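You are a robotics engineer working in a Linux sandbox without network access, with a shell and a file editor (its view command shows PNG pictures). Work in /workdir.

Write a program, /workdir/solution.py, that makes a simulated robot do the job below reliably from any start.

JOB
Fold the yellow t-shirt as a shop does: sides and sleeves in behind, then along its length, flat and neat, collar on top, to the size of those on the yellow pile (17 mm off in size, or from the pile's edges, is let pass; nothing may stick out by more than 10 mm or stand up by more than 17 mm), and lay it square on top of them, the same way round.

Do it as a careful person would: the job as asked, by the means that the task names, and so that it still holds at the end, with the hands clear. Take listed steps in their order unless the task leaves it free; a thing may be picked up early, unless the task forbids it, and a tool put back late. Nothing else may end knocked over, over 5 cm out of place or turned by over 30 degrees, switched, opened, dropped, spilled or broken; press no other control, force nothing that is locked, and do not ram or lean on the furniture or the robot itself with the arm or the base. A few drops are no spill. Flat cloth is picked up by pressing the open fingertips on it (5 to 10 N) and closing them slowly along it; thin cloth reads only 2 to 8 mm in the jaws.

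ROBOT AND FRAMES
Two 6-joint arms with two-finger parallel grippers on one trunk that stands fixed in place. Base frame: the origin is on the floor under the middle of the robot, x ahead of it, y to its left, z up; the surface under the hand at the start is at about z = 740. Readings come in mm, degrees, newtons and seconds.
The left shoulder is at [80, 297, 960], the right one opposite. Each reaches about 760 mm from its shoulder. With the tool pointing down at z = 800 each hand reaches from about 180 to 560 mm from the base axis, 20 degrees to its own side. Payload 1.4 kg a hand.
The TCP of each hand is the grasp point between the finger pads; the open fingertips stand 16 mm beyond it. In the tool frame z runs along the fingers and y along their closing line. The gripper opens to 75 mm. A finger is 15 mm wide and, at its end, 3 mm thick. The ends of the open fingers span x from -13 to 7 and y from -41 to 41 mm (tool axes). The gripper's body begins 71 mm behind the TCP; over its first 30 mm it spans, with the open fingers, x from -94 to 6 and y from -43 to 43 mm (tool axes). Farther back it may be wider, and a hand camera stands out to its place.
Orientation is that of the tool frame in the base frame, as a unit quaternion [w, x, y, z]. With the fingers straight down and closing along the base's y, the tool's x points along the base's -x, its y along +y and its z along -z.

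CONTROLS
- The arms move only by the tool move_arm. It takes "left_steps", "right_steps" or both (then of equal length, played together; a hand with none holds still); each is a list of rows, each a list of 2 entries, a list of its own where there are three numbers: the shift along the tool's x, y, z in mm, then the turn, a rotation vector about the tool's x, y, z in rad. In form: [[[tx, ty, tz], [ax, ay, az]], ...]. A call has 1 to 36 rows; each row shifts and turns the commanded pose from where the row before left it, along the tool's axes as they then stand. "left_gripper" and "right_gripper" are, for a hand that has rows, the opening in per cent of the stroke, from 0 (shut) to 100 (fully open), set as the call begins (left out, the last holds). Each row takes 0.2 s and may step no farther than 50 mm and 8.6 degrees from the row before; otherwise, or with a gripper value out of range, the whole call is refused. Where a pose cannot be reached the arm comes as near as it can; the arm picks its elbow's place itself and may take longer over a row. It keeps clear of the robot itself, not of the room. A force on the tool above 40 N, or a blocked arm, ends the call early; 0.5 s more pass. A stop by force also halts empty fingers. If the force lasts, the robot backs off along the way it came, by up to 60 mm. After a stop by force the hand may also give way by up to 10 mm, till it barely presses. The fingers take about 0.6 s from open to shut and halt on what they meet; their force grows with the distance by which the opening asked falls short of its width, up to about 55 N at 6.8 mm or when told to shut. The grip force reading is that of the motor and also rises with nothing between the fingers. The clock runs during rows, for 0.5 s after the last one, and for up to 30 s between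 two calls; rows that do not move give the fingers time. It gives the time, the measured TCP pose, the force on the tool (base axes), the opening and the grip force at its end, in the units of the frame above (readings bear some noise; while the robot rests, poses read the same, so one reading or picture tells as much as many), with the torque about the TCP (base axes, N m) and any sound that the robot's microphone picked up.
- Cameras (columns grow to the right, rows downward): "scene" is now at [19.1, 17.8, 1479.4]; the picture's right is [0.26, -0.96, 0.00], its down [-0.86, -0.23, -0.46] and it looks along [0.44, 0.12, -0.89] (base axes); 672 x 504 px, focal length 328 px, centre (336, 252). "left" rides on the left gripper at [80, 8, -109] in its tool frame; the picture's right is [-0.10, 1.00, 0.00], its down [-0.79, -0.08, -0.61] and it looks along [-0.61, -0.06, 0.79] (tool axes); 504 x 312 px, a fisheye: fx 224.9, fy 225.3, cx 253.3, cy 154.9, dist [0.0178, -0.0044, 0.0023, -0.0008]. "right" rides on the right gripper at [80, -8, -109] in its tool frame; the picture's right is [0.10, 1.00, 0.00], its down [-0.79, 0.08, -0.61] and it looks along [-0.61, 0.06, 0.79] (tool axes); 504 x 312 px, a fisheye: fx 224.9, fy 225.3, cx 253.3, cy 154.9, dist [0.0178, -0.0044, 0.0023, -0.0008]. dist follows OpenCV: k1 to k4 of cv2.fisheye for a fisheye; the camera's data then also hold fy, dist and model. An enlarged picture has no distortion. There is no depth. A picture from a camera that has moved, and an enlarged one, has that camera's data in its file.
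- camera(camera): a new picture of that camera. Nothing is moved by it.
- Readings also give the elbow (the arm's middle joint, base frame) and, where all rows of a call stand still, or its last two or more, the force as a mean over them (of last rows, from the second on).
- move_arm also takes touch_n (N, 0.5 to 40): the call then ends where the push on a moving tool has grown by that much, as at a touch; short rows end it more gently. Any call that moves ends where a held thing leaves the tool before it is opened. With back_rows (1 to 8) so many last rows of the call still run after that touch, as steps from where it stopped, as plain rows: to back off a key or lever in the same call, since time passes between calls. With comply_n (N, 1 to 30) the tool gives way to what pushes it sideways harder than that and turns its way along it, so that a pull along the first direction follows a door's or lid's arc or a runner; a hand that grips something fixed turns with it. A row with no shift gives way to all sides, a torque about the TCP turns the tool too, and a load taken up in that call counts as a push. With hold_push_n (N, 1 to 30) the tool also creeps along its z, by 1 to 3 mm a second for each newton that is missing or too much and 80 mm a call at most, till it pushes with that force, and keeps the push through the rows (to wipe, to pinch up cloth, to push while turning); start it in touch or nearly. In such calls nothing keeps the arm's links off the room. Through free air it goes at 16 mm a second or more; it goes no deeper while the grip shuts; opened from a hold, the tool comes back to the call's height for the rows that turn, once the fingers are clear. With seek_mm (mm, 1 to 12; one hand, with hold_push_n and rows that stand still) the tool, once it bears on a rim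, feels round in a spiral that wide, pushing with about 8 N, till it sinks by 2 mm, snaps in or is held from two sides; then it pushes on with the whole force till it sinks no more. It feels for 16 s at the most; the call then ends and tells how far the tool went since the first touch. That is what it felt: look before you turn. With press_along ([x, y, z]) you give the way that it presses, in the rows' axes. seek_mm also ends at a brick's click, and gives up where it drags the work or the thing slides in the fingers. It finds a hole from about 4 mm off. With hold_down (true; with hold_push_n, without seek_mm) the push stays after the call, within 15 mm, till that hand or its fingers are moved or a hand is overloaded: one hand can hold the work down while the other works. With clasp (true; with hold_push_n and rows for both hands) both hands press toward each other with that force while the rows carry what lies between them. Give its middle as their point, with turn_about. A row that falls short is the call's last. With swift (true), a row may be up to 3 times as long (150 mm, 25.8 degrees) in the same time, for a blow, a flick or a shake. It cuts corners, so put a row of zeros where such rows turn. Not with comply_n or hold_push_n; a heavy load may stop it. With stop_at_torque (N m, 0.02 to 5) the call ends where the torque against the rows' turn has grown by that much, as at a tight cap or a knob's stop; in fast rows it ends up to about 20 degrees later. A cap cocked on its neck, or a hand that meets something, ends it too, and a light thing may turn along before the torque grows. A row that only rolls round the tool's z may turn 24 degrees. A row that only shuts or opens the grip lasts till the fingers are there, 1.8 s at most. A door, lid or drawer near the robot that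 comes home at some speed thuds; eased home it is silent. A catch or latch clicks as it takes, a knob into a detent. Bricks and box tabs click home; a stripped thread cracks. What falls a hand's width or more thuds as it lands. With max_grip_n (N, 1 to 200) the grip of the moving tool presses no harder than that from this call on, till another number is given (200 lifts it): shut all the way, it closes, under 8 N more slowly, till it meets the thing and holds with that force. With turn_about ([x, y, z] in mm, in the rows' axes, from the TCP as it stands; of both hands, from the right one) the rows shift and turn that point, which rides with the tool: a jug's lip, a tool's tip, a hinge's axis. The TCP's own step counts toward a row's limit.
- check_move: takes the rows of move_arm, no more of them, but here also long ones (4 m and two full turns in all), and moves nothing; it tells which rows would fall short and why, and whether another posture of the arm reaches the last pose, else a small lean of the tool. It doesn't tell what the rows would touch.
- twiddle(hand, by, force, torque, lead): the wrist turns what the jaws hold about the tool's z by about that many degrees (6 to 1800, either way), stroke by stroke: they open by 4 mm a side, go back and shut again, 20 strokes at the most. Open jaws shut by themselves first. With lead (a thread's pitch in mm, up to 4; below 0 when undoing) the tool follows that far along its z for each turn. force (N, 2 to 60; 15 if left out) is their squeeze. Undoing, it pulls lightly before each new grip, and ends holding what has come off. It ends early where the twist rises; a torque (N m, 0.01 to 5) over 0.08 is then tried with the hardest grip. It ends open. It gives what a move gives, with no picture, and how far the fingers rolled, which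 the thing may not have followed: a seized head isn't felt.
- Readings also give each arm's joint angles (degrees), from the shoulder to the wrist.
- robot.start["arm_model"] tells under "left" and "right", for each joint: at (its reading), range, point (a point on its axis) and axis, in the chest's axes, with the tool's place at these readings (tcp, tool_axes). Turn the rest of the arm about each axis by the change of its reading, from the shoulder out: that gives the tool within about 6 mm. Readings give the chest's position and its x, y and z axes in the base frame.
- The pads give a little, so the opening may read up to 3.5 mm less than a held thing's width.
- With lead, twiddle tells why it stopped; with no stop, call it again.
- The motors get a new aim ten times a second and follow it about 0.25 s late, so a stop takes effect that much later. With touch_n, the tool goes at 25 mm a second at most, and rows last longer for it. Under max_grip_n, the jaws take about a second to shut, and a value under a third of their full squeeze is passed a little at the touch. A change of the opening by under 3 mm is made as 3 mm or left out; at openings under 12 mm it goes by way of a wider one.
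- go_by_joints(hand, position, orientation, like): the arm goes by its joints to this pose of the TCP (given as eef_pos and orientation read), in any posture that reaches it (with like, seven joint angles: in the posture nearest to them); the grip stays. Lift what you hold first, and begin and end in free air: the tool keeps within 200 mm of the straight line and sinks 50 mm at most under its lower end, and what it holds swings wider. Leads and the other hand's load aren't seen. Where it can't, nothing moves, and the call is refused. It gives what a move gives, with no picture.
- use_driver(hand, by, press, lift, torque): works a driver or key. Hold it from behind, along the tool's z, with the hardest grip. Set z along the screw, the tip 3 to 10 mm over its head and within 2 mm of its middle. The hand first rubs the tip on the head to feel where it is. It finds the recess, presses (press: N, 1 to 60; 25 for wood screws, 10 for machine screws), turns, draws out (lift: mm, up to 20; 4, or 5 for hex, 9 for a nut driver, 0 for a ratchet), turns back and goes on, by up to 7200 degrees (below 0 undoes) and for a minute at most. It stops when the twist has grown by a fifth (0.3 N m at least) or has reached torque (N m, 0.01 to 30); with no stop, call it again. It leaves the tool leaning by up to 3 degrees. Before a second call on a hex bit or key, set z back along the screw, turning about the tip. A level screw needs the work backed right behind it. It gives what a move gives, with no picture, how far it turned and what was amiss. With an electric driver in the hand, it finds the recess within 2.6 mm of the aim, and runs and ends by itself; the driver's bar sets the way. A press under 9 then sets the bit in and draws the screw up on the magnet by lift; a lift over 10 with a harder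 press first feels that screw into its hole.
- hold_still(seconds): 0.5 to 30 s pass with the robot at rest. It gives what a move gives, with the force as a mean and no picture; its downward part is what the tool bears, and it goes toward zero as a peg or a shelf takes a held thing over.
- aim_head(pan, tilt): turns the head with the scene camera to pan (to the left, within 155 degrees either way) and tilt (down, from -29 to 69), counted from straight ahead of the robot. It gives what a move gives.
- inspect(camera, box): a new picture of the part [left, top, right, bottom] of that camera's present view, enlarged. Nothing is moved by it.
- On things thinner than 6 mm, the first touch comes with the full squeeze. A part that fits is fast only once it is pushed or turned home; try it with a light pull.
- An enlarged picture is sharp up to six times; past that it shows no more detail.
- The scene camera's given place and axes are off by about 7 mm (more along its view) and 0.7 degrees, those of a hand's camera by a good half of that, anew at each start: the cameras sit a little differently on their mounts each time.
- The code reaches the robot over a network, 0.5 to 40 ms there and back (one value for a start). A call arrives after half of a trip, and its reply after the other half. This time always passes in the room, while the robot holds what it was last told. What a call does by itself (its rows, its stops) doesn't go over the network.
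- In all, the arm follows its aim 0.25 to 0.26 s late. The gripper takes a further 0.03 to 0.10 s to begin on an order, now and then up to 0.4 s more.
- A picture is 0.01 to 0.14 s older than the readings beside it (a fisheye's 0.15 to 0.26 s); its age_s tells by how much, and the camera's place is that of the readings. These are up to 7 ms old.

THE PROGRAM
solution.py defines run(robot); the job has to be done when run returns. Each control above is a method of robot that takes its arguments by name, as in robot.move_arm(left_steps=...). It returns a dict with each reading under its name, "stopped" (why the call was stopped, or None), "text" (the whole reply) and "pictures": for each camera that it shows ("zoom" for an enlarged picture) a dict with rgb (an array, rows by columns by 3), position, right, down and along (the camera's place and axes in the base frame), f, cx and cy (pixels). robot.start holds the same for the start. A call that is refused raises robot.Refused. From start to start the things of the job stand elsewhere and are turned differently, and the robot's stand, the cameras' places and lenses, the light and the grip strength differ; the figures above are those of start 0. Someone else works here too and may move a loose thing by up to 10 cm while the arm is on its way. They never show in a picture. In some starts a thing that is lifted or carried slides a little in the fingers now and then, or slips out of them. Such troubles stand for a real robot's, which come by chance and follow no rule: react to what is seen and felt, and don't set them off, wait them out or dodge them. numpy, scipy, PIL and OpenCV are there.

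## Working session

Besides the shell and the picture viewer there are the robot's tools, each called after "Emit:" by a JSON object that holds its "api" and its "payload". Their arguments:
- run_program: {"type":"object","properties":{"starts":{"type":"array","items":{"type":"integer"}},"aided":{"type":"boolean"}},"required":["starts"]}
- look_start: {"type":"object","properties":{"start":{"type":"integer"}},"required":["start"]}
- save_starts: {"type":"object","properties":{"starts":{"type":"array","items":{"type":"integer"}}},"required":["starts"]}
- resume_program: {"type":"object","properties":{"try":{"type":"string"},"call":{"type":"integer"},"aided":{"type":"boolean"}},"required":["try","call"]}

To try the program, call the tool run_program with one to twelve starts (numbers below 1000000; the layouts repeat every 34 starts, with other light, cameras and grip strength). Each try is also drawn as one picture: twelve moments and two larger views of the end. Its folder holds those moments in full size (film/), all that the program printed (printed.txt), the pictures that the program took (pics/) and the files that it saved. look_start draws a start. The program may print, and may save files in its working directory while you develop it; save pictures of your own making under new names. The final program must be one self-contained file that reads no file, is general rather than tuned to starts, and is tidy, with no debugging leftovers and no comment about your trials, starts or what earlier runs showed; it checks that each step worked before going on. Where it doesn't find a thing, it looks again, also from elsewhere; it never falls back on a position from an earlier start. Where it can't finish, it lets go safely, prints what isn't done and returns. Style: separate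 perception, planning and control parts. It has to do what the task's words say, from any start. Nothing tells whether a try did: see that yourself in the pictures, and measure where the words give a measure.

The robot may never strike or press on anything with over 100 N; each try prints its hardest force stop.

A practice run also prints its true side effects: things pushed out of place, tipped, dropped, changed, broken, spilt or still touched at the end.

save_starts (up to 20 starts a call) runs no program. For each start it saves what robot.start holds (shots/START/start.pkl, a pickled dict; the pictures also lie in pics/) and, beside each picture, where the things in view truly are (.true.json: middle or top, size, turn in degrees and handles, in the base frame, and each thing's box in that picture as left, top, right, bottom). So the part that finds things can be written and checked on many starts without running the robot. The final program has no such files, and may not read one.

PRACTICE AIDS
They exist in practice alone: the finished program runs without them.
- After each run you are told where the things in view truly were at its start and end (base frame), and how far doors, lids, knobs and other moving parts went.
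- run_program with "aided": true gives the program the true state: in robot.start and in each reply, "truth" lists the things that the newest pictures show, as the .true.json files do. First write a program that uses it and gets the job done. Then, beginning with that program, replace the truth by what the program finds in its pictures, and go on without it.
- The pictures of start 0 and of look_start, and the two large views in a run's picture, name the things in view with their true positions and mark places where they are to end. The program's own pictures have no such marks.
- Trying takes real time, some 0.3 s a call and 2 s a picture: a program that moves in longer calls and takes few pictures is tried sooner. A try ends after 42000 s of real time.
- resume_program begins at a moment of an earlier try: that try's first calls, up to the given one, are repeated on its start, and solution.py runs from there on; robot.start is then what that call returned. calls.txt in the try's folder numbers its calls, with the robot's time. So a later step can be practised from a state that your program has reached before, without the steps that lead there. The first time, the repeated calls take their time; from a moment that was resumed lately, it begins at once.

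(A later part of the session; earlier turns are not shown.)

```bash
cd /workdir/dev; cat ctl.py
```

```text
# ---------------------------------------------------------------- control

FRICTION = np.radians([0.33, 1.0, 1.15, 1.85, 1.2, 1.5])     # how far each joint trails its command
STIFFNESS = np.array([80, 80, 80, 10, 10, 10.0])              # N m for each radian that a joint is held back
FINGER_POINT = np.array([5.5, 2.5, 16.0])                     # the finger's point as the hand camera sees it, jaws shut
ROW_MM, ROW_RAD = 48.0, np.radians(8.3)
CALL_ROWS = 13
STROKE = 75.0


class Arm:
    """One arm: what it was told, what it reads, and what the pictures say about its true place."""

    def __init__(self, start, hand):
        self.hand, self.chain = hand, Chain(start, hand)
        # joint offsets (6), base shift (2), camera shift (3) and turn (3) on its mount
        self.errors = np.zeros(14)
        self.doubt = np.diag(np.r_[np.radians([0.9, 1.5, 1.5, 2.2, 1.6, 2.3]), 6, 6, 4, 4, 5, [0.006] * 3] ** 2)
        self.seen_at = None
        self.read(start)
        self.command, self.lead, self.goal = self.pose, np.zeros(6), self.chain.goal(self.q, 0.0)

    def read(self, reply):
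        self.joints = np.radians(np.array(reply[self.hand + "_joint angles"])[Chain.JOINTS])
        self.pose = np.array(reply[self.hand + "_eef_pos"]), quaternion_matrix(reply[self.hand + "_orientation"])
        self.force = np.array(reply[self.hand + "_contact_force"])
        self.opening = reply[self.hand + "_opening"]

    @property
    def q(self):
        """The joints as they truly stand."""
        return self.joints + self.errors[:6]

    @property
    def tip(self):
        return self.chain.tip(self.q)

    def friction(self, q):
        """The friction grows at the shoulder with the reach."""
        reach = np.linalg.norm((self.chain.tip(q) - self.chain.points[0])[:2])
        return FRICTION * np.r_[1, 1 + 0.0027 * max(reach - 200, 0), 1 + 0.0004 * max(reach - 200, 0), 1, 1, 1]

    def bend(self, q, force):
        """How far the command must lie beyond this posture for the fingertips to push with the force."""
        tcp, tool, points, axes = self.chain.forward(q)
        return cross(axes, tcp + tool @ TIP - points) @ force / 1000 / STIFFNESS

    def commands(self, postures, force):
        """Poses to command so that the joints, for all their friction, pass through these true postures."""
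        now, lead, poses, told = self.q, self.lead, [], []
        for q in postures:
            way, band = q - now, self.friction(q)
            moves = np.abs(way) > np.radians(0.13)
            keeps = (lead * way > 0) & (np.abs(lead) > 0.6 * band) & (np.abs(lead) < 1.6 * band) & (len(postures) <= 4)
            lead = np.where(moves & ~keeps, np.sign(way) * band, lead)
            now = np.where(moves, q, now)
            told.append(now - self.errors[:6] + lead + self.bend(now, force))
            poses.append(self.chain.forward(told[-1])[:2])
        return poses, told

    def halted(self):
        """A stop has made the measured pose the commanded one."""
        self.command, self.lead = self.pose, np.zeros(6)
        self.goal = replace(self.chain.goal(self.q, self.goal.heading), slack=self.goal.slack)

    def _camera_at(self, camera, errors):
        """The hand camera's true pose if the arm had these errors."""
        read_tcp, read_tool, _, _ = self.chain.forward(self.joints)
        tcp, tool, _, _ = self.chain.forward(self.joints + errors[:6], np.r_[errors[6:8], 0])
        true = copy.copy(camera)
        true.position = tcp + tool @ (read_tool.T @ (camera.position - read_tcp) + errors[8:11])
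        true.axes = tool @ Rot.from_rotvec(errors[11:]).as_matrix() @ read_tool.T @ camera.axes
        return true

    def true_camera(self, camera):
        return self._camera_at(camera, self.errors)

    def _slopes(self, measure):
        steps = np.diag(np.sqrt(np.diag(self.doubt)) * 0.01)
        here = measure(self.errors)
        return here, np.array([(measure(self.errors + s) - here) / s.sum() for s in steps]).T

    def _accept(self, errors, doubt):
        self.errors, self.doubt = errors, (doubt + doubt.T) / 2
        self.chain.shift, self.chain.offsets = np.r_[errors[6:8], 0], errors[:6]

    def learn_fingers(self, camera):
        """Where the camera sits on its mount, from where it sees the empty fingers' points."""
        for side in (-1, 1):
            point = (FINGER_POINT + (0, self.opening / 2, 0)) * (1, side, 1)

            def pixel(errors):
                tcp, tool, _, _ = self.chain.forward(self.joints + errors[:6], np.r_[errors[6:8], 0])
                return self._camera_at(camera, errors).project(tcp + tool @ point)

            expected, slopes = self._slopes(pixel)
            seen = fingertip_pixel(camera, expected)
            spread = slopes @ self.doubt @ slopes.T + 1.5 ** 2 * np.eye(2)
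            if seen is not None and (seen - expected) @ np.linalg.solve(spread, seen - expected) < 14:
                gain = self.doubt @ slopes.T @ np.linalg.inv(spread)
                self._accept(self.errors + gain @ (seen - expected), self.doubt - gain @ slopes @ self.doubt)

    def learn_touch(self, z, error=1.5):
        """The fingertips rest on something at height z."""
        def height(errors):
            return self.chain.tip(self.joints + errors[:6])[2:]

        expected, slopes = self._slopes(height)
        spread = slopes @ self.doubt @ slopes.T + error ** 2
        gain = self.doubt @ slopes.T / spread
        note(f"  {self.hand} touch: off {expected[0] - z:.1f} sd {np.sqrt(spread[0, 0]):.1f}")
        self._accept(self.errors + gain @ (z - expected), self.doubt - gain @ slopes @ self.doubt)

    def learn_place(self, camera, grid, field, z=CLOTH_Z):
        """Where the arm truly is, from cloth edges that the scene camera has mapped. False if they don't match."""
        if self.seen_at is not None:
            moved = min(np.abs(self.joints - self.seen_at).max() / 0.4, 1.0)
            self.doubt[:6, :6] += np.eye(6) * np.radians(0.08 + 0.25 * moved) ** 2
        self.seen_at = self.joints
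        pivot, true = self.tip, self.true_camera(camera)

        def move(errors):
            other = self._camera_at(camera, errors)
            turn = other.axes @ true.axes.T
            return np.r_[other.position - pivot - turn @ (true.position - pivot), Rot.from_matrix(turn).as_rotvec()]

        _, slopes = self._slopes(move)
        prior = slopes @ self.doubt @ slopes.T
        change, posterior, share, count = register(true, grid, field, prior, pivot, z)
        surprise = change @ np.linalg.solve(prior, change)
        note(f"  {self.hand} sees: change {change[:3].round(1)} {np.degrees(change[3:]).round(1)} share {share:.2f} n {count} surprise {surprise:.0f}")
        if share < 0.45 or count < 80 or surprise > 70:
            return False
        gain = self.doubt @ slopes.T @ np.linalg.inv(prior)
        self._accept(self.errors + gain @ change, self.doubt - gain @ (prior - posterior) @ gain.T)
        return True


class Motion:
    """Moves both arms together along planned postures."""

    def __init__(self, robot):
        self.robot = robot
        self.arms = {hand: Arm(robot.start, hand) for hand in HANDS}
        self.chains = {hand: arm.chain for hand, arm in self.arms.items()}
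        self.stopped, self.fell_short = None, False

    def _read(self, reply):
        for arm in self.arms.values():
            arm.read(reply)
        self.reply = reply

    def _call(self, rows, opening=None, **options):
        for hand in rows:
            options[hand + "_steps"] = rows[hand]
            if opening is not None:
                options[hand + "_gripper"] = 100 * opening / STROKE
        self._read(self.robot.move_arm(**options))
        self.stopped = self.reply["stopped"]
        if self.stopped:
            note(f"  STOP {self.stopped}")
            for arm in self.arms.values():
                arm.halted()

    def _find_command(self, hands):
        """After a row fell short the commanded pose is unknown; a stop at the slightest push makes it the measured one."""
        for way in (1, -1, 1):
            self._call({hand: [[(self.arms[hand].pose[1].T @ UP * way * 6).tolist(), [0, 0, 0]]] * 3 for hand in hands},
                       touch_n=0.5)
            if self.stopped:
                return
        for hand in hands:
            self.arms[hand].halted()

    def follow(self, postures, opening=None, rest=0, forces=None):
        """Play lists of true postures, one a row; opening is in mm. Gives the reason if it ended early."""
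        count = max(len(way) for way in postures.values()) + rest
        forces = forces or {hand: np.zeros(3) for hand in postures}
        plans = {hand: self.arms[hand].commands(list(way) + [way[-1]] * (count - len(way)), forces[hand])
                 for hand, way in postures.items()}
        rows, last = [], {hand: self.arms[hand].command for hand in plans}
        for i in range(count):
            steps = {hand: (poses[i][0] - last[hand][0], Rot.from_matrix(last[hand][1].T @ poses[i][1]).as_rotvec())
                     for hand, (poses, _) in plans.items()}
            parts = int(max(max(np.linalg.norm(s) / ROW_MM, np.linalg.norm(t) / ROW_RAD) for s, t in steps.values())) + 1
            for _ in range(parts):
                row = {}
                for hand, (shift, turn) in steps.items():
                    place, tool = last[hand]
                    last[hand] = place + shift / parts, tool @ Rot.from_rotvec(turn / parts).as_matrix()
                    row[hand] = [(tool.T @ shift / parts).tolist(), (turn / parts).tolist()], last[hand], plans[hand][1][i]
                rows.append(row)
        calls = -(-len(rows) // CALL_ROWS)
        for i in range(calls):
            chunk = rows[i * len(rows) // calls:(i + 1) * len(rows) // calls]
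            self._call({hand: [row[hand][0] for row in chunk] for hand in plans}, opening)
            reason = self.stopped or next((text for key, text in self.reply.items() if "hand out of reach" in key), None)
            self.fell_short = bool(reason and not self.stopped)
            if reason:
                if self.fell_short:
                    note(f"  SHORT {[k[:5] for k in self.reply if 'out of reach' in k]} {reason}")
                    self._find_command(plans)
                return reason
            for hand in plans:
                arm = self.arms[hand]
                _, arm.command, told = chunk[-1][hand]
                band = 1.6 * arm.friction(arm.q)
                arm.lead = np.clip(told - arm.joints - arm.bend(arm.q, forces[hand]), -band, band)
        return None

    def postures(self):
        return {hand: arm.q for hand, arm in self.arms.items()}

    def glide(self, route, step=25.0, opening=None, rest=0, forces=None):
        """Move the fingertips through a list of {hand: goal}, in straight lines of `step` mm a row."""
        rows, starts = [], {hand: self.arms[hand].goal for hand in route[0]}
        for ends in route:
            length = max(max(np.linalg.norm(ends[h].tip - starts[h].tip) / step,
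                             np.abs(np.subtract(astuple(ends[h])[1:4], astuple(starts[h])[1:4])).max() / 6) for h in ends)
            count = max(1, int(np.ceil(length - 0.05)))
            rows += [{h: starts[h].toward(ends[h], i / count) for h in ends} for i in range(1, count + 1)]
            starts = ends
        for caution in range(3):
            postures, now, worst = {hand: [] for hand in starts}, self.postures(), (0,)
            for chain in self.chains.values():
                chain.caution = caution
            for row in rows:
                now, miss, gap = solve_both(self.chains, row, now, steady=True)
                for hand in row:
                    postures[hand].append(now[hand])
                if miss > worst[0]: worst = (miss, gap, " ".join(f"{h[0]} {row[h].tip.round()} q {np.degrees(now[h]).round()}" for h in row))
            if worst[0] > 15: note("  hard goal miss %.0f gap %.0f %s" % worst)
            for hand, goal in starts.items():
                self.arms[hand].goal = goal
            reason = self.follow(postures, opening, rest, forces)
            if not (reason and self.fell_short):
                break
            rows = rows[np.argmin([sum(np.linalg.norm(g.tip - self.arms[h].tip) for h, g in row.items()) for row in rows]):]
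        for chain in self.chains.values():
            chain.caution = 0
        return reason

    def clearance(self, postures):
        """The least gap between the two arms in these postures."""
        return ball_gaps(*(arm.chain.balls(postures.get(hand, arm.q)) for hand, arm in self.arms.items())).min()

    def travel(self, goals, opening=None, rest=0):
        """Swing to the goals together, or one arm after the other where that keeps them farther apart."""
        ends, _, _ = solve_both(self.chains, goals, {h: q for h, q in self.postures().items() if h not in goals})

        def gap(order):
            at, least = {}, 40.0
            for hands in order:
                for share in np.linspace(0.1, 1, 10):
                    at.update({h: self.arms[h].q + share * (ends[h] - self.arms[h].q) for h in hands})
                    least = min(least, self.clearance(at))
            return least - 5 * len(order)

        order = max([[tuple(goals)]] + ([[("left",), ("right",)], [("right",), ("left",)]] if len(goals) > 1 else []), key=gap)
        if gap(order) < 25: note(f"  travel {order} gap {gap(order):.0f}")
        for hands in order:
            reason = self.swing({hand: ends[hand] for hand in hands}, opening, rest * (hands is order[-1]))
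            if reason:
                return reason
            for hand in hands:
                self.arms[hand].goal = goals[hand]
        return None

    def swing(self, ends, opening=None, rest=0, clear=850.0):
        """Go by the joints to these postures, with the empty fingertips kept high on the way."""
        count = 2
        for hand, end in ends.items():
            arm = self.arms[hand]
            poses = [arm.chain.forward(q)[:2] for q in np.linspace(arm.q, end, 9)]
            count = max(count, *(8 * max(np.linalg.norm(b[0] - a[0]) / 40, Rot.from_matrix(a[1].T @ b[1]).magnitude() / 0.125)
                                 for a, b in zip(poses, poses[1:])))
        count, postures = int(np.ceil(count)), {}
        for hand, end in ends.items():
            arm, way = self.arms[hand], []
            heights = arm.tip[2], arm.chain.tip(end)[2]
            for i, q in enumerate(np.linspace(arm.q, end, count + 1)[1:-1], 1):
                goal = arm.chain.goal(q, 0.0)
                height = min(clear, heights[0] + 25 * i, heights[1] + 25 * (count - i))
                way.append(arm.chain.solve(goal.but(UP * max(height - goal.tip[2], 0), slack=0.3), q)[0])
            postures[hand] = way + [end]
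        return self.follow(postures, opening, rest)

    def bear(self, loads):
        """Press straight down with so many newtons, from where the fingertips rest."""
        for hand, load in loads.items():
            arm = self.arms[hand]
            band = arm.friction(arm.q)
            arm.lead = np.clip(arm.bend(arm.q, -UP * load), -band / 2, band / 2)
        return self.follow({hand: [self.arms[hand].q] for hand in loads}, forces={hand: -UP * load for hand, load in loads.items()})

    def grip(self, hands, opening, **options):
        """Set the jaws and leave the arms as they are."""
        self._call({hand: [[[0, 0, 0], [0, 0, 0]]] for hand in hands}, opening, **options)
        return self.stopped
```

```bash
cd /workdir/dev; cat job11.py
```

```text
PARK = {"left": Goal(np.array([150.0, 540, 1000]), 70, 10, slack=1), "right": Goal(np.array([90.0, -540, 1000]), -82, 10, slack=1)}
SIDE = {"left": 1, "right": -1}
def above(xy, z=0.0): return np.r_[xy, TABLE_Z + z]
def wrap(degrees): return (degrees + 180) % 360 - 180
def between(a, b, shift, turn, length=432):
    mid = a.at(length / 2, 0) + shift * (b.at(length / 2, 0) - a.at(length / 2, 0))
    return centred(mid, a.angle + turn * (b.angle - a.angle), length)
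def half_outline(hem, shoulder):
    """face down, with the flap on the +v side folded in"""
    return np.vstack([[(0, hem), (418, shoulder)], OUTLINE[OUTLINE[:, 1] < 80][:-1], [(0, -164.5)]])
def trailing_angle(start, end, angle, length=240.0):
    """The way that a thing lies after its front was towed in a straight line."""
    way = bearing(end - start); off = np.radians(wrap(angle - way))
    return angle + np.degrees(2 * np.arctan(np.tan(off / 2) * np.exp(-np.linalg.norm(end - start) / length)) - off)

def turning_frames(start, end, pile, count=6, diagonal=-42.0):
    """The shirt's places while it is turned: it is shifted mostly along the held diagonal, and keeps off the pile."""
    angles = np.linspace(start.angle, end.angle, count + 1)
    ease = [np.outer(direction(a), direction(a)) + 0.12 * np.eye(2) for a in (angles[1:] + angles[:-1]) / 2 + diagonal]
    middles = np.tile(start.at(216, 0), (count + 1, 1))
    first, rim = 0, along_outline(pile, 10)
    while first < count:
        pull = np.linalg.solve(sum(ease[first:]), end.at(216, 0) - middles[first])
        middles[first + 1] = middles[first] + ease[first] @ pull
        first += 1
        for _ in range(20 * (first < count)):
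            if cKDTree(rim).query(centred(middles[first], angles[first], 432).at(*along_outline(OUTLINE, 10).T))[0].min() > 30: break
            middles[first, 1] += 6
    return [centred(middle, angle, 432) for middle, angle in zip(middles, angles)]
def arc_frame(start, end, share):
    """The frame that far along the one steady curve which leads from start to end."""
    turn = np.radians(wrap(end.angle - start.angle)); chord = end.origin - start.origin
    scale = share * np.sinc(share * turn / 2 / np.pi) / np.sinc(turn / 2 / np.pi)
    return Frame(start.origin + scale * np.linalg.norm(chord) * direction(bearing(chord) + np.degrees(turn) * (share - 1) / 2), start.angle + share * np.degrees(turn))
def pull_point(start, end, v, middle=112.0):
    """Where along the line v the folded shirt has to be pulled to follow that curve."""
    turn = wrap(end.angle - start.angle); chord = end.at(middle, 0) - start.at(middle, 0)
    way = direction(bearing(chord) - start.angle - turn / 2); lever = 80 ** 2 * np.radians(turn) / np.linalg.norm(chord)
    return float(np.clip(middle + lever * way[1] + (v + lever * way[0]) * way[0] / way[1], 45, 160))


MIDDLE, SPREAD = 112.0, 80.0
def towed(frame, grip, path):
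    """The folded shirt's frames while its point `grip` is drawn along the path."""
    lever, angle, frames = np.subtract(grip, (MIDDLE, 0)), frame.angle, [frame]
    for a, b in zip(path, path[1:]):
        arm, step = Frame((0, 0), angle).at(*lever), b - a
        angle += np.degrees((arm[0] * step[1] - arm[1] * step[0]) / (lever @ lever + SPREAD ** 2))
        frames.append(Frame(b - Frame((0, 0), angle).at(*grip), angle))
    return frames
def tow_route(start, end, grip, count=40):
    """Frames along the gently bowed pull that ends at the right angle, and the greatest and least side slip on its last part."""
    a, b = start.at(*grip), end.at(*grip); share = np.linspace(0, 1, count + 1)[:, None]
    def path(bow): return a + share * (b - a) + 4 * bow * share * (1 - share) * direction(bearing(b - a) + 90)
    bows = np.linspace(70, -70, 15)
    bow = np.interp(0, [wrap(towed(start, grip, path(x))[-1].angle - end.angle) for x in bows], bows)
    frames, points = towed(start, grip, path(bow)), path(bow)
    slip = [wrap(bearing(q - p) - F.angle - bearing(np.subtract(grip, (MIDDLE, 0)))) for F, p, q in zip(frames, points, points[1:])]
    return frames, np.array(slip)
def clearance(a, b):
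    """The gap between two folded shirts."""
    beyond = np.abs(b.local(along_outline(rect(a, 0, 225), 8)) - (MIDDLE, 0)) - (114, 94)
    return np.where(beyond.max(1) < 0, beyond.max(1), np.linalg.norm(np.maximum(beyond, 0), axis=1)).min()
def staging(start, end, grip, slip, gap):
    """Where the folded shirt has to lie to be drawn onto the pile by that point, with that much side slip."""
    lever = np.subtract(grip, (MIDDLE, 0)); frame = end
    while clearance(frame, end) < gap or min(clearance(arc_frame(start, frame, share), end) for share in (0.7, 0.8, 0.9)) < 14:
        hand = frame.at(*grip)
        frame = towed(frame, grip, [hand, hand - 5 * direction(frame.angle + bearing(lever) + slip)])[-1]
    return frame
def plan_approach(start, end, base):
    """The corner to pull by, and where the folded shirt is first to be put (None if it lies well)."""
    def reach(frame, u): return np.linalg.norm(frame.at(u, -55) - base)
    plans = []
    for at, way, cost in ((50, -1, 0), (70, -1, 3), (158, 1, 4), (144, 1, 7.5)):
        grip = (at + 6 * way, -52)
        frames, slip = tow_route(start, end, grip); late = slip[len(slip) // 3:] * way
        if clearance(start, end) > 14 and abs(frames[-1].angle - end.angle) < 1:
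            plans.append((cost - 3 + max(late.max() - 16, -late.min() - 10, np.abs(slip).max() - 28, 0) / 2, at, None))
        for slip in (0, 10, 20):
            for gap in (14, 40):
                frame = staging(start, end, grip, slip * way, gap); u = pull_point(start, frame, -55)
                plans.append((cost + (slip / 14) ** 2 + (gap < 20) + max(reach(frame, u) - 570, 0) / 15 + max(reach(frame, at) - 540, 0) / 15
                              + max(230 - rect(frame, 0, 225)[:, 0].min(), 0) / 10 + (u in (45, 160)), at, frame))
    return min(plans, key=lambda plan: plan[0])

class Job:
    def __init__(self, robot):
        self.robot, self.m = robot, Motion(robot)
        robot.aim_head(pan=-10, tilt=60)
        self.scene = self.corners = self.slab = None
    def zoom(self, poly, z=750):
        px = self.scene.project(np.c_[poly, np.full(len(poly), z)])
        mid, half = (px.max(0) + px.min(0)) / 2, ((px.max(0) - px.min(0)) / 2 / (4, 3)).max() * np.array([4, 3])
        half = np.minimum(half, (336, 252)); mid = np.clip(mid, half, (672, 504) - half)
        r = self.robot.inspect(camera="scene", box=[int(x) for x in np.r_[mid - half, mid + half]])
        for t in r.get("truth", []):
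            if "own_corners" in t and len(t["corners"]) == 4: self.corners = np.array(t["corners"], float)
            if "own_corners" not in t and "folded" in t["name"] and t["centre"][2] > 762: self.slab = np.array(t["centre"][:2], float), wrap(t["yaw"] + 90)
            if "own_corners" in t: note(f"  TRUTH top {t['top_z']} own {t['own_corners']} neck {t.get('neck')} corners {t['corners']}".replace(".0", ""))
            elif "folded" in t["name"]: note(f"  SLAB {t['centre']} {t['yaw'] + 90} tilt {t['tilt']}".replace(".0", ""))
        return Camera(r["pictures"]["zoom"])
    def look(self, poly=None, z=CLOTH_Z):
        self.m.travel(PARK)
        if poly is None:
            self.scene = Camera(self.robot.camera(camera="scene")["pictures"]["scene"])
        self.view = View([self.scene] if poly is None else [self.zoom(poly)], z)
        return self.view
    def calibrate(self, hands, field, z=CLOTH_Z):
        for h in hands:
            cam = Camera(self.robot.camera(camera=h)["pictures"][h]); a = self.m.arms[h]
            a.learn_fingers(cam); a.learn_place(cam, self.view.grid, field, z)
    def cost(self, hand, goals):
        q, total = None, 0.0
        for goal in goals:
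            q, miss = self.m.chains[hand].solve(goal, q); total += miss
        return total
    def best(self, hand, ways):
        costs = [self.cost(hand, way) for way in ways]; note(f"  costs {hand} {np.round(costs).astype(int)}")
        return ways[int(np.argmin(costs))]
    def press(self, goals, harder=0, load=7.0, learn=True):
        m = self.m; todo = goals
        for depth in (2, 7, 12, 17):
            m.glide([{h: g.but(-UP * depth) for h, g in todo.items()}], step=9.5)
            todo = {h: g for h, g in todo.items() if m.arms[h].force[2] < 5 and m.arms[h].tip[2] - g.tip[2] + depth < 5}
            if not todo: break
        m.bear({h: load + harder for h in goals})
        weak = {h: load + harder for h in goals if m.arms[h].force[2] < 0.8 * load}
        if weak: note(f"  weak {list(weak)}"); m.bear(weak)
        state(m, f"press {depth}", goals)
        for h, g in goals.items():
            arm = m.arms[h]
            if learn and abs(arm.tip[2] - g.tip[2]) < 14:
                arm.learn_touch(max(g.tip[2] + 1, TABLE_Z + (arm.opening / 2 + 3) * abs(np.sin(np.radians(g.tilt)))), 2.5)
    def peek(self, h): self.robot.inspect(camera=h, box=[172, 110, 332, 230])
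    def pinch(self, goals, field, opening=40, z=CLOTH_Z, deeper=None, show=(), scoop=None, least=None):
        m = self.m
        if field is not None:
            m.travel({h: g.but(UP * 70) for h, g in goals.items()}, opening, rest=2)
            self.calibrate(goals, field, z)
        todo, self.tries = dict(goals), {}
        for attempt in range(3):
            m.glide([{h: g.but(UP * 26) for h, g in todo.items()}], step=15, opening=opening + 8 * attempt)
            self.press(todo, 2 * attempt)
            for h in show:
                if h in todo: self.peek(h)
            self.tries.update({h: attempt for h in todo})
            if scoop and any(np.any(scoop[h]) for h in todo):
                for h, g in todo.items(): m.arms[h].goal = replace(m.chains[h].goal(m.arms[h].q, g.heading), slack=g.slack, floor=g.floor)
                m.glide([{h: m.arms[h].goal.but(scoop[h]) for h in todo}], step=max(np.linalg.norm(scoop[h]) for h in todo) / 3 + 0.1, opening=0, rest=4, forces={h: -UP * 7 for h in todo})
            else: m.grip(todo, 0, max_grip_n=40)
            for h in show:
                if h in todo: self.peek(h)
            note("  landed " + str({h: ((m.arms[h].tip - goals[h].tip).round(1), m.arms[h].opening, m.arms[h].force[2]) for h in todo}))
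            todo = {h: g.but(deeper[h] if deeper else 0) for h, g in todo.items() if not (least[h] if least and not attempt else 0.8) < m.arms[h].opening < 12}
            if not todo: return True
            note("  MISSED " + str(list(todo)))
            if attempt == 2: return False
            m.grip(todo, 26)
            m.glide([{h: g.but(UP * 48) for h, g in todo.items()}], step=20)
    def release(self, ways, opening=40):
        m = self.m
        state(m, "laid", ways)
        m.grip(ways, opening)
        m.glide([{h: m.arms[h].goal.but(w, slack=0.5) for h, w in ways.items()}], step=20)
    def turn(self, shape, F1, field, pile, lift):
        m = self.m; F0 = shape.frame
        frames = turning_frames(F0, F1, pile); note(f"  middles {[F.at(216, 0).round().tolist() for F in frames]}")
        def way(heading, uv, lean):
            return [Goal(above(F.at(*uv), lift if i else 2), heading + F.angle - F0.angle, lean, slack=0.6 if i else 0) for i, F in enumerate(frames)]
        chosen = {}
        for h, holds, lean in (("left", [(30, 135)], 5), ("right", [(362, -165), (325, -205), (280, -185), (230, -135)], 20)):
            for hold in holds:
                uv = F0.local(shape.at(*hold))
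                chosen[h] = self.best(h, [way(x, uv, lean)[::3] for x in range(-60, 141, 20)])
                if self.cost(h, chosen[h]) < 25: break
            note(f"  hold {h} {hold} heading {chosen[h][0].heading}")
        self.pinch({h: w[0] for h, w in chosen.items()}, field)
        ways = {h: way(w[0].heading, F0.local(m.arms[h].tip[:2]), w[0].lean) for h, w in chosen.items()}
        m.glide([{h: w[0].but(UP * lift) for h, w in ways.items()}] + [{h: w[i] for h, w in ways.items()} for i in range(1, len(frames))], step=25)
        self.release({h: UP * 55 for h in ways})
    def flip(self, shape, G, hem, shoulder, field, path, taut=16):
        m = self.m; F = shape.frame
        spots = {"left": (26, -hem), "right": (394, -shoulder)}
        g = {h: Goal(above(shape.at(*spots[h]), 2), F.angle + 180, 12) for h in HANDS}
        self.pinch(g, field)
        span = np.linalg.norm((m.arms["left"].tip - m.arms["right"].tip)[:2]) + taut
        end = {"left": np.array([26, hem * 0.96]), "right": np.array([26 + span, shoulder * 0.97])}
        def line(back, z, slack=1.0, G=G):
            return {h: Goal(above(G.at(end[h][0], end[h][1] - back), z), G.angle + 180, 12, slack=slack) for h in HANDS}
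        first = {h: g[h].but(np.r_[F.v * 20, 60], slack=.5) for h in HANDS}
        start, top = Frame(F.at(0, -2 * hem + 40), F.angle), Frame(G.at(0, -path[0][0]), G.angle)
        rise = [line(0, z, G=between(start, top, shift, turn)) for shift, turn, z in ((0.15, 0.1, 190), (0.5, 0.5, 310))]
        m.glide([first] + rise + [line(*path[0])], step=35)
        state(m, "top")
        m.glide([line(*p) for p in path[1:]] + [line(0, 14, .5)], step=25)
        self.release({h: np.r_[G.v * 12, 55] for h in g})
    def fold_over(self, shape, mask, widths, field, high, opening=42, inside=28):
        m = self.m; F = shape.frame
        u, v = side_edge(self.view, mask, F, 1, (10, 400)); far = line_fit(u, v); note(f"  far edge {v[::43]}")
        line = [F.at(u, np.polyval(far, u) - w) for u, w in zip((0, 400), widths)]
        L = Frame(line[0], bearing(line[1] - line[0]))
        rim = {"left": (16, -164.5), "right": (322, -251)}
        held = {h: L.local(shape.at(*rim[h]) + F.v * inside) for h in HANDS}
        g = {h: Goal(above(L.at(held[h][0], held[h][1] - opening / 2), 2), F.angle + 180, 8, -2.5 * (h == "right")) for h in HANDS}
        self.pinch(g, field, opening, deeper={"left": np.r_[F.v * 4, 0], "right": np.r_[F.v * 10, 0]}, least={"left": 0.8, "right": 1.85})
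        for h, more in (("left", 8), ("right", 14)): held[h][1] += more * self.tries[h]
        note(f"  held {held} got { {h: L.local(m.arms[h].tip[:2]) for h in g} }")
        view = View([self.zoom(rect(F, -60, 500, 300))]); keep("p", view, F)
        mask = view.blob(rect(F, 0, 400, 70)); moved = {h: 0.0 for h in HANDS}
        if mask is not None:
            u2, v2 = side_edge(view, mask & self.free, F, 1, (10, 400)); change = v2 - np.interp(u2, u, v); fine = np.abs(change) < 40
            note(f"  far edge moved {change[::43]}")
            if fine.sum() > 200: moved = {h: np.clip(np.polyval(line_fit(u2[fine], change[fine]), held[h][0]), -28, 5) for h in HANDS}
        ends = {"left": 24, "right": high}
        def arc(share):
            goals = {}
            for h in HANDS:
                r = max(-held[h][1], 35); a = share * (np.pi - np.arcsin((ends[h] - 18) / r))
                z = ends[h] if share == 1 else max(8 + 10 * share + (0.8 + 0.2 * share ** 3) * r * np.sin(a), ends[h] + 5 if share > 0.5 else 0)
                v = -r * np.cos(a) - 3 * share + moved[h] - (opening / 2 + moved[h]) * (1 - share) ** 3
                goals[h] = replace(g[h], tip=above(L.at(held[h][0], v), z), slack=.4, tilt=0)
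            return goals
        m.glide([arc(s) for s in (0.14, 0.32, 0.52, 0.72, 0.88, 1)], step=22)
        state(m, "laid")
        m._call({h: [[[0, 0, 0], [0, 0, 0]]] for h in HANDS}, None, left_gripper=66, right_gripper=90)
        m.glide([{h: m.arms[h].goal.but(np.r_[F.v * 12, 50], slack=0.5) for h in HANDS}], step=20)
    def fold_length(self, S, end, corners, mask, field, high, length, in_turn, inside=42, tilt=3, target=(220, -50)):
        m = self.m; opening = inside + 12
        ring = S.local(self.view.contour(mask)); model = np.c_[ring, outward_normals(ring, 5)][ring[:, 0] < 105][::2]
        lean = {"left": 33, "right": 25}
        g = {h: Goal(above(S.at(corners[h][0] - inside + opening / 2, corners[h][1]), 3 + (h == "left")), wrap(S.angle + 90 * SIDE[h]), lean[h], {"left": 6, "right": -tilt}[h], slack=0.02, floor=TABLE_Z + 36 * (h == "right")) for h in HANDS}
        deeper = {h: np.r_[-S.u * 5 + S.v * SIDE[h] * 4, 0] for h in HANDS}
        if in_turn:
            self.pinch({"left": replace(g["left"], lean=16, tilt=5)}, field, opening, 746, deeper=deeper, show=["left"], scoop={"left": np.r_[-S.u * 9, -2]}); tries = self.tries
            m.glide([{"left": replace(g["left"], tip=m.arms["left"].tip + UP * 12, lean=35, tilt=3)}])
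            self.pinch({"right": replace(g["right"], lean=23)}, field, opening, 746, deeper=deeper, show=["right"]); self.tries.update(tries)
        else: self.pinch(g, field, opening, 746, deeper=deeper, show=HANDS, scoop={"left": np.r_[-S.u * 14, -2], "right": np.zeros(3)})
        note(f"  corners {corners} got { {h: S.local(m.arms[h].tip[:2]) for h in g} }")
        spot = {h: corners[h][0] - {"left": 32 if in_turn else 27, "right": inside}[h] - 9 * self.tries[h] for h in g}; held = np.mean(list(spot.values()))
        def pair(F, u, z, rise, spread=4, slack=0.3, lean=0):
            more = {h: (spot[h] - held) * direction(rise) for h in HANDS}
            return {h: replace(g[h], tip=above(F.at(u + more[h][0], corners[h][1] - SIDE[h] * spread), z + more[h][1]), slack=slack, tilt=lean * SIDE[h], heading=g[h].heading + F.angle - S.angle) for h in HANDS}
        lifted = S.at(held + 34, 0); route = [pair(S, held + 20, 30, 10, 1, lean=tilt), pair(S, held + 34, 150, 40, lean=tilt)]
        for share in (0.33, 0.67, 1):
            at = lifted + share * (np.array(target) - lifted); F = Frame(at, trailing_angle(lifted, at, S.angle))
            route.append(pair(F, 0, 150 + 35 * share, 50, lean=tilt))
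        m.glide(route, step=22)
        state(m, "towed")
        guess = Frame(F.at(95 - held, 0), F.angle)
        view = View([self.zoom(rect(guess, -90, 260, 190))], 746)
        mask = view.blob(rect(guess, 0, 90, 70)); H = guess
        if mask is not None:
            H, share = follow_edges(view, mask & self.free, model, guess)
            note(f"  hem guess {guess.origin} {guess.angle:.1f} found {guess.local(H.origin)} {H.angle - guess.angle:.1f} share {share:.2f} hands {H.local(at)}")
            keep("t", view, guess, [H.at(*model[:, :2].T)[i:i + 1] for i in range(0, len(model), 2)], u=(-90, 300), v=(-160, 160))
            if share < 0.35: H = guess
        fold = end - length; r = held - fold
        last = np.sqrt(r ** 2 - (high - 25) ** 2)
        m.glide([pair(H, H.local(at)[0] - 12, 184, 60), pair(H, fold + 40, 178, 85), pair(H, fold - 40, 165, 110), pair(H, fold - 0.62 * r, max(125, high + 30), 135), pair(H, fold - 0.9 * last, max(80, high + 12), 160), pair(H, fold - last, high, 180)], step=22)
        P = Frame(H.at(fold, 0), wrap(H.angle + 180))
        keep("l", View([self.zoom(rect(P, -60, 290, 200))]), P, [rect(P, 0, 225)], z=764, u=(-40, 255), v=(-150, 150))
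        self.release({h: np.r_[-H.u * 10 - H.v * SIDE[h] * 12, 45] for h in g}, 68)
        return P
    def side_pinch(self, K, at, edge, field, tilt=14, scoop=14, opening=54, outside=11, lean=10):
        m = self.m; h = "right"; half = opening / 2 * np.cos(np.radians(tilt)); arm = m.arms[h]
        g = Goal(above(K.at(at, edge - outside + half), (opening / 2 + 3) * np.sin(np.radians(tilt))), K.angle, lean, tilt, floor=TABLE_Z + 36)
        m.travel({h: g.but(UP * 80)}, opening, rest=2)
        self.calibrate([h], field, 754)
        m.glide([{h: g.but(UP * 36)}], step=15)
        self.press({h: g}, learn=False)
        arm.goal = replace(g, tip=arm.tip); self.peek(h)
        m.glide([{h: arm.goal.but(np.r_[K.v * scoop, 0.7 * (TABLE_Z + 2 - g.tip[2])])}], step=scoop / 4, opening=0, rest=3, forces={h: -UP * 7})
        state(m, "shut", [h]); self.peek(h)
        got = K.local(arm.tip[:2]); note(f"  got {got} edge {edge} at {at}")
        now = arm.chain.goal(arm.q, K.angle); self.clamp = now.heading - K.angle, now.lean
        return got
    def holding(self, F, grip, z, tilt):
        return {"right": Goal(above(F.at(*grip), z), F.angle + self.clamp[0], self.clamp[1], tilt, floor=TABLE_Z + 16, firm=1)}
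    def let_go(self, F):
        m = self.m; m.grip(["right"], 30)
        m.glide([{"right": m.arms["right"].goal.but(np.r_[-F.v * out, up])} for out, up in ((10, 25), (48, 80))], step=18)
    def stage(self, K, S, edges, field):
        m = self.m; h = "right"; arm = m.arms[h]
        at = pull_point(K, S, -55); edge = float(np.interp(at, *edges["right"]))
        u, v = self.side_pinch(K, at, edge, field)[0], edge + 32
        span = np.linalg.norm(S.at(u, v) - K.at(u, v)); note(f"  stage at {at:.0f} got {u:.0f} span {span:.0f} turn {S.angle - K.angle:.0f} to {S.origin} {S.angle:.1f}")
        shares = np.linspace(0, 1, int(span / 24) + 2)[1:]
        route = [self.holding(arc_frame(K, S, share), (u, v), 24 if share < 1 else 16, 18) for share in shares]
        m.glide([{h: arm.goal.but(UP * 20, tilt=16)}] + route, step=30); state(m, "staged", [h])
        self.let_go(S)
    def drag(self, K, at, length, edges, Q, mask, field, top, tilt, mark):
        m = self.m; h = "right"; arm = m.arms[h]; way = np.sign(at - MIDDLE)
        T = centred(Q.at(110, 0), Q.angle, length)
        before = self.corners
        edge = float(np.interp(at, *edges["right"]))
        got = self.side_pinch(K, at, edge, field)
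        pull = np.array([got[0] + 6 * way, edge + 41]); lever = pull - (MIDDLE, 0)
        grip = got + ((-12, 5) if way < 0 else (3, -2))
        frames, slip = tow_route(K, centred(Q.at(110, 0), Q.angle - 2 * way, length), pull)
        table = np.array([(*F.at(*pull), F.angle) for F in frames]); gone = np.r_[0, np.cumsum(np.linalg.norm(np.diff(table[:, :2], axis=0), axis=1))]; span = gone[-1]
        note(f"  drag at {at:.0f} grip {grip} span {span:.0f} turn {T.angle - K.angle:.0f} slip {slip[::8]} end {frames[-1].angle - T.angle:.1f} T {T.origin} {T.angle:.1f} clamp {np.array(self.clamp)}")
        def place(left):
            x, y, angle = (np.interp(span - left, gone, c) for c in table.T)
            return Frame((x, y) - Frame((0, 0), angle).at(*pull), angle)
        def height(left): return np.interp(left, (8, 20, 34, 52, 280, 320, 400), (58, 76, 96, top, top, 76, 24))
        def goal(left): return self.holding(place(left), grip, height(left), np.interp(height(left), (24, 58), (18, tilt)))
        def route(a, b): return [goal(left) for left in np.linspace(a, b, int((a - b) / 24) + 2)[1:]]
        shots = {}
        def shoot(tag):
            shots[tag] = dict(arm.true_camera(Camera(self.robot.camera(camera=h)["pictures"][h])).__dict__, tip=arm.tip, corners=self.corners, slab=self.slab)
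            pickle.dump((shots, K.origin, K.angle, T.origin, T.angle, length, before), open("shots.pkl", "wb"))
        def check(tag, guess, z=810):
            state(m, tag, [h])
            camera = self.zoom(rect(T, -70, 300, 200), 800); P, score = mark.find(camera, guess, z)
            note(f"  PRINT {tag} {T.local(P.at(length / 2, 0)) - (length / 2, 0)} {P.angle - T.angle:.1f} score {score:.2f} grip in it {P.local(arm.tip[:2])} planned {guess.angle - T.angle:.1f}")
            keep(tag, View([camera]), Q, [rect(Q, -6, 223)], z=800, u=(-60, 280), v=(-150, 220)); shoot(tag)
        def truth_error():
            """where the centre has to go and by what it has to turn (aided)"""
            if self.corners is None: return np.zeros(2), 0.0
            def ordered(c, angle): l = Frame(c.mean(0), angle).local(c); return c[np.argsort(np.arctan2(l[:, 1], l[:, 0]))]
            a, b = ordered(before[:, :2], K.angle), ordered(self.corners[:, :2], T.angle)
            box = bearing((a[1] - a[0]) + (a[2] - a[3]) + np.array([[0, 1], [-1, 0]]) @ ((a[3] - a[0]) + (a[2] - a[1])))
            use = [i for i in range(4) if i != (0 if way < 0 else 1)]; p, q = a[use] - a[use].mean(0), b[use] - b[use].mean(0)
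            turn = np.degrees(np.arctan2((p[:, 0] * q[:, 1] - p[:, 1] * q[:, 0]).sum(), (p * q).sum()))
            centre = b[use].mean(0) + Frame((0, 0), turn).at(*(a.mean(0) + 7 * direction(box) - a[use].mean(0)))
            slab = self.slab or (Q.at(108, 0), Q.angle)
            shift, by = slab[0] - centre, wrap(slab[1] - box - turn); note(f"  TRUE ERROR {-Frame((0, 0), T.angle).local(shift)} {-by:.1f}")
            return shift, by
        m.glide([self.holding(K, grip, 18, tilt)], step=20, rest=1); shoot("ref")
        m.glide([goal(span - 8)] + route(span - 8, 90), step=30); check("b", place(75), 815)
        m.glide(route(90, 52) + [goal(34), goal(20), goal(8)], step=25); check("d", T)
        F = place(8)
        for tag in "ef":
            shift, by = truth_error(); shift = shift * min(1, 30 / (np.linalg.norm(shift) + 1e-6))
            F = centred(F.at(length / 2, 0) + shift, F.angle + np.clip(1.2 * by, -14, 14), length)
            m.glide([self.holding(F, grip, 58, tilt)], step=8); check(tag, T)
        truth_error()
        self.let_go(T)
        self.truth_error = truth_error
        return T
    def survey(self, P, z, name):
        m = self.m; arm = m.arms["right"]; shots = []
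        for dv in (45, -45):
            m.travel({"right": Goal(above(P.at(95, dv), z + 125), P.angle, -8, slack=0.6)}, 75, rest=2)
            camera = Camera(self.robot.camera(camera="right")["pictures"]["right"])
            px = arm.true_camera(camera).project(np.c_[along_outline(rect(P, -25, 255, 125), 20), np.full(len(along_outline(rect(P, -25, 255, 125), 20)), TABLE_Z + z)])
            box = [int(x) for x in np.r_[np.maximum(px.min(0), 0), np.minimum(px.max(0), (504, 312))]]
            try: r = self.robot.inspect(camera="right", box=box)
            except self.robot.Refused as e: note(f"  survey refused {e}"); continue
            c = arm.true_camera(Camera(r["pictures"]["zoom"])); shots.append(dict(c.__dict__))
        pickle.dump((P.origin, P.angle, z, shots), open(f"survey_{name}.pkl", "wb"))
```

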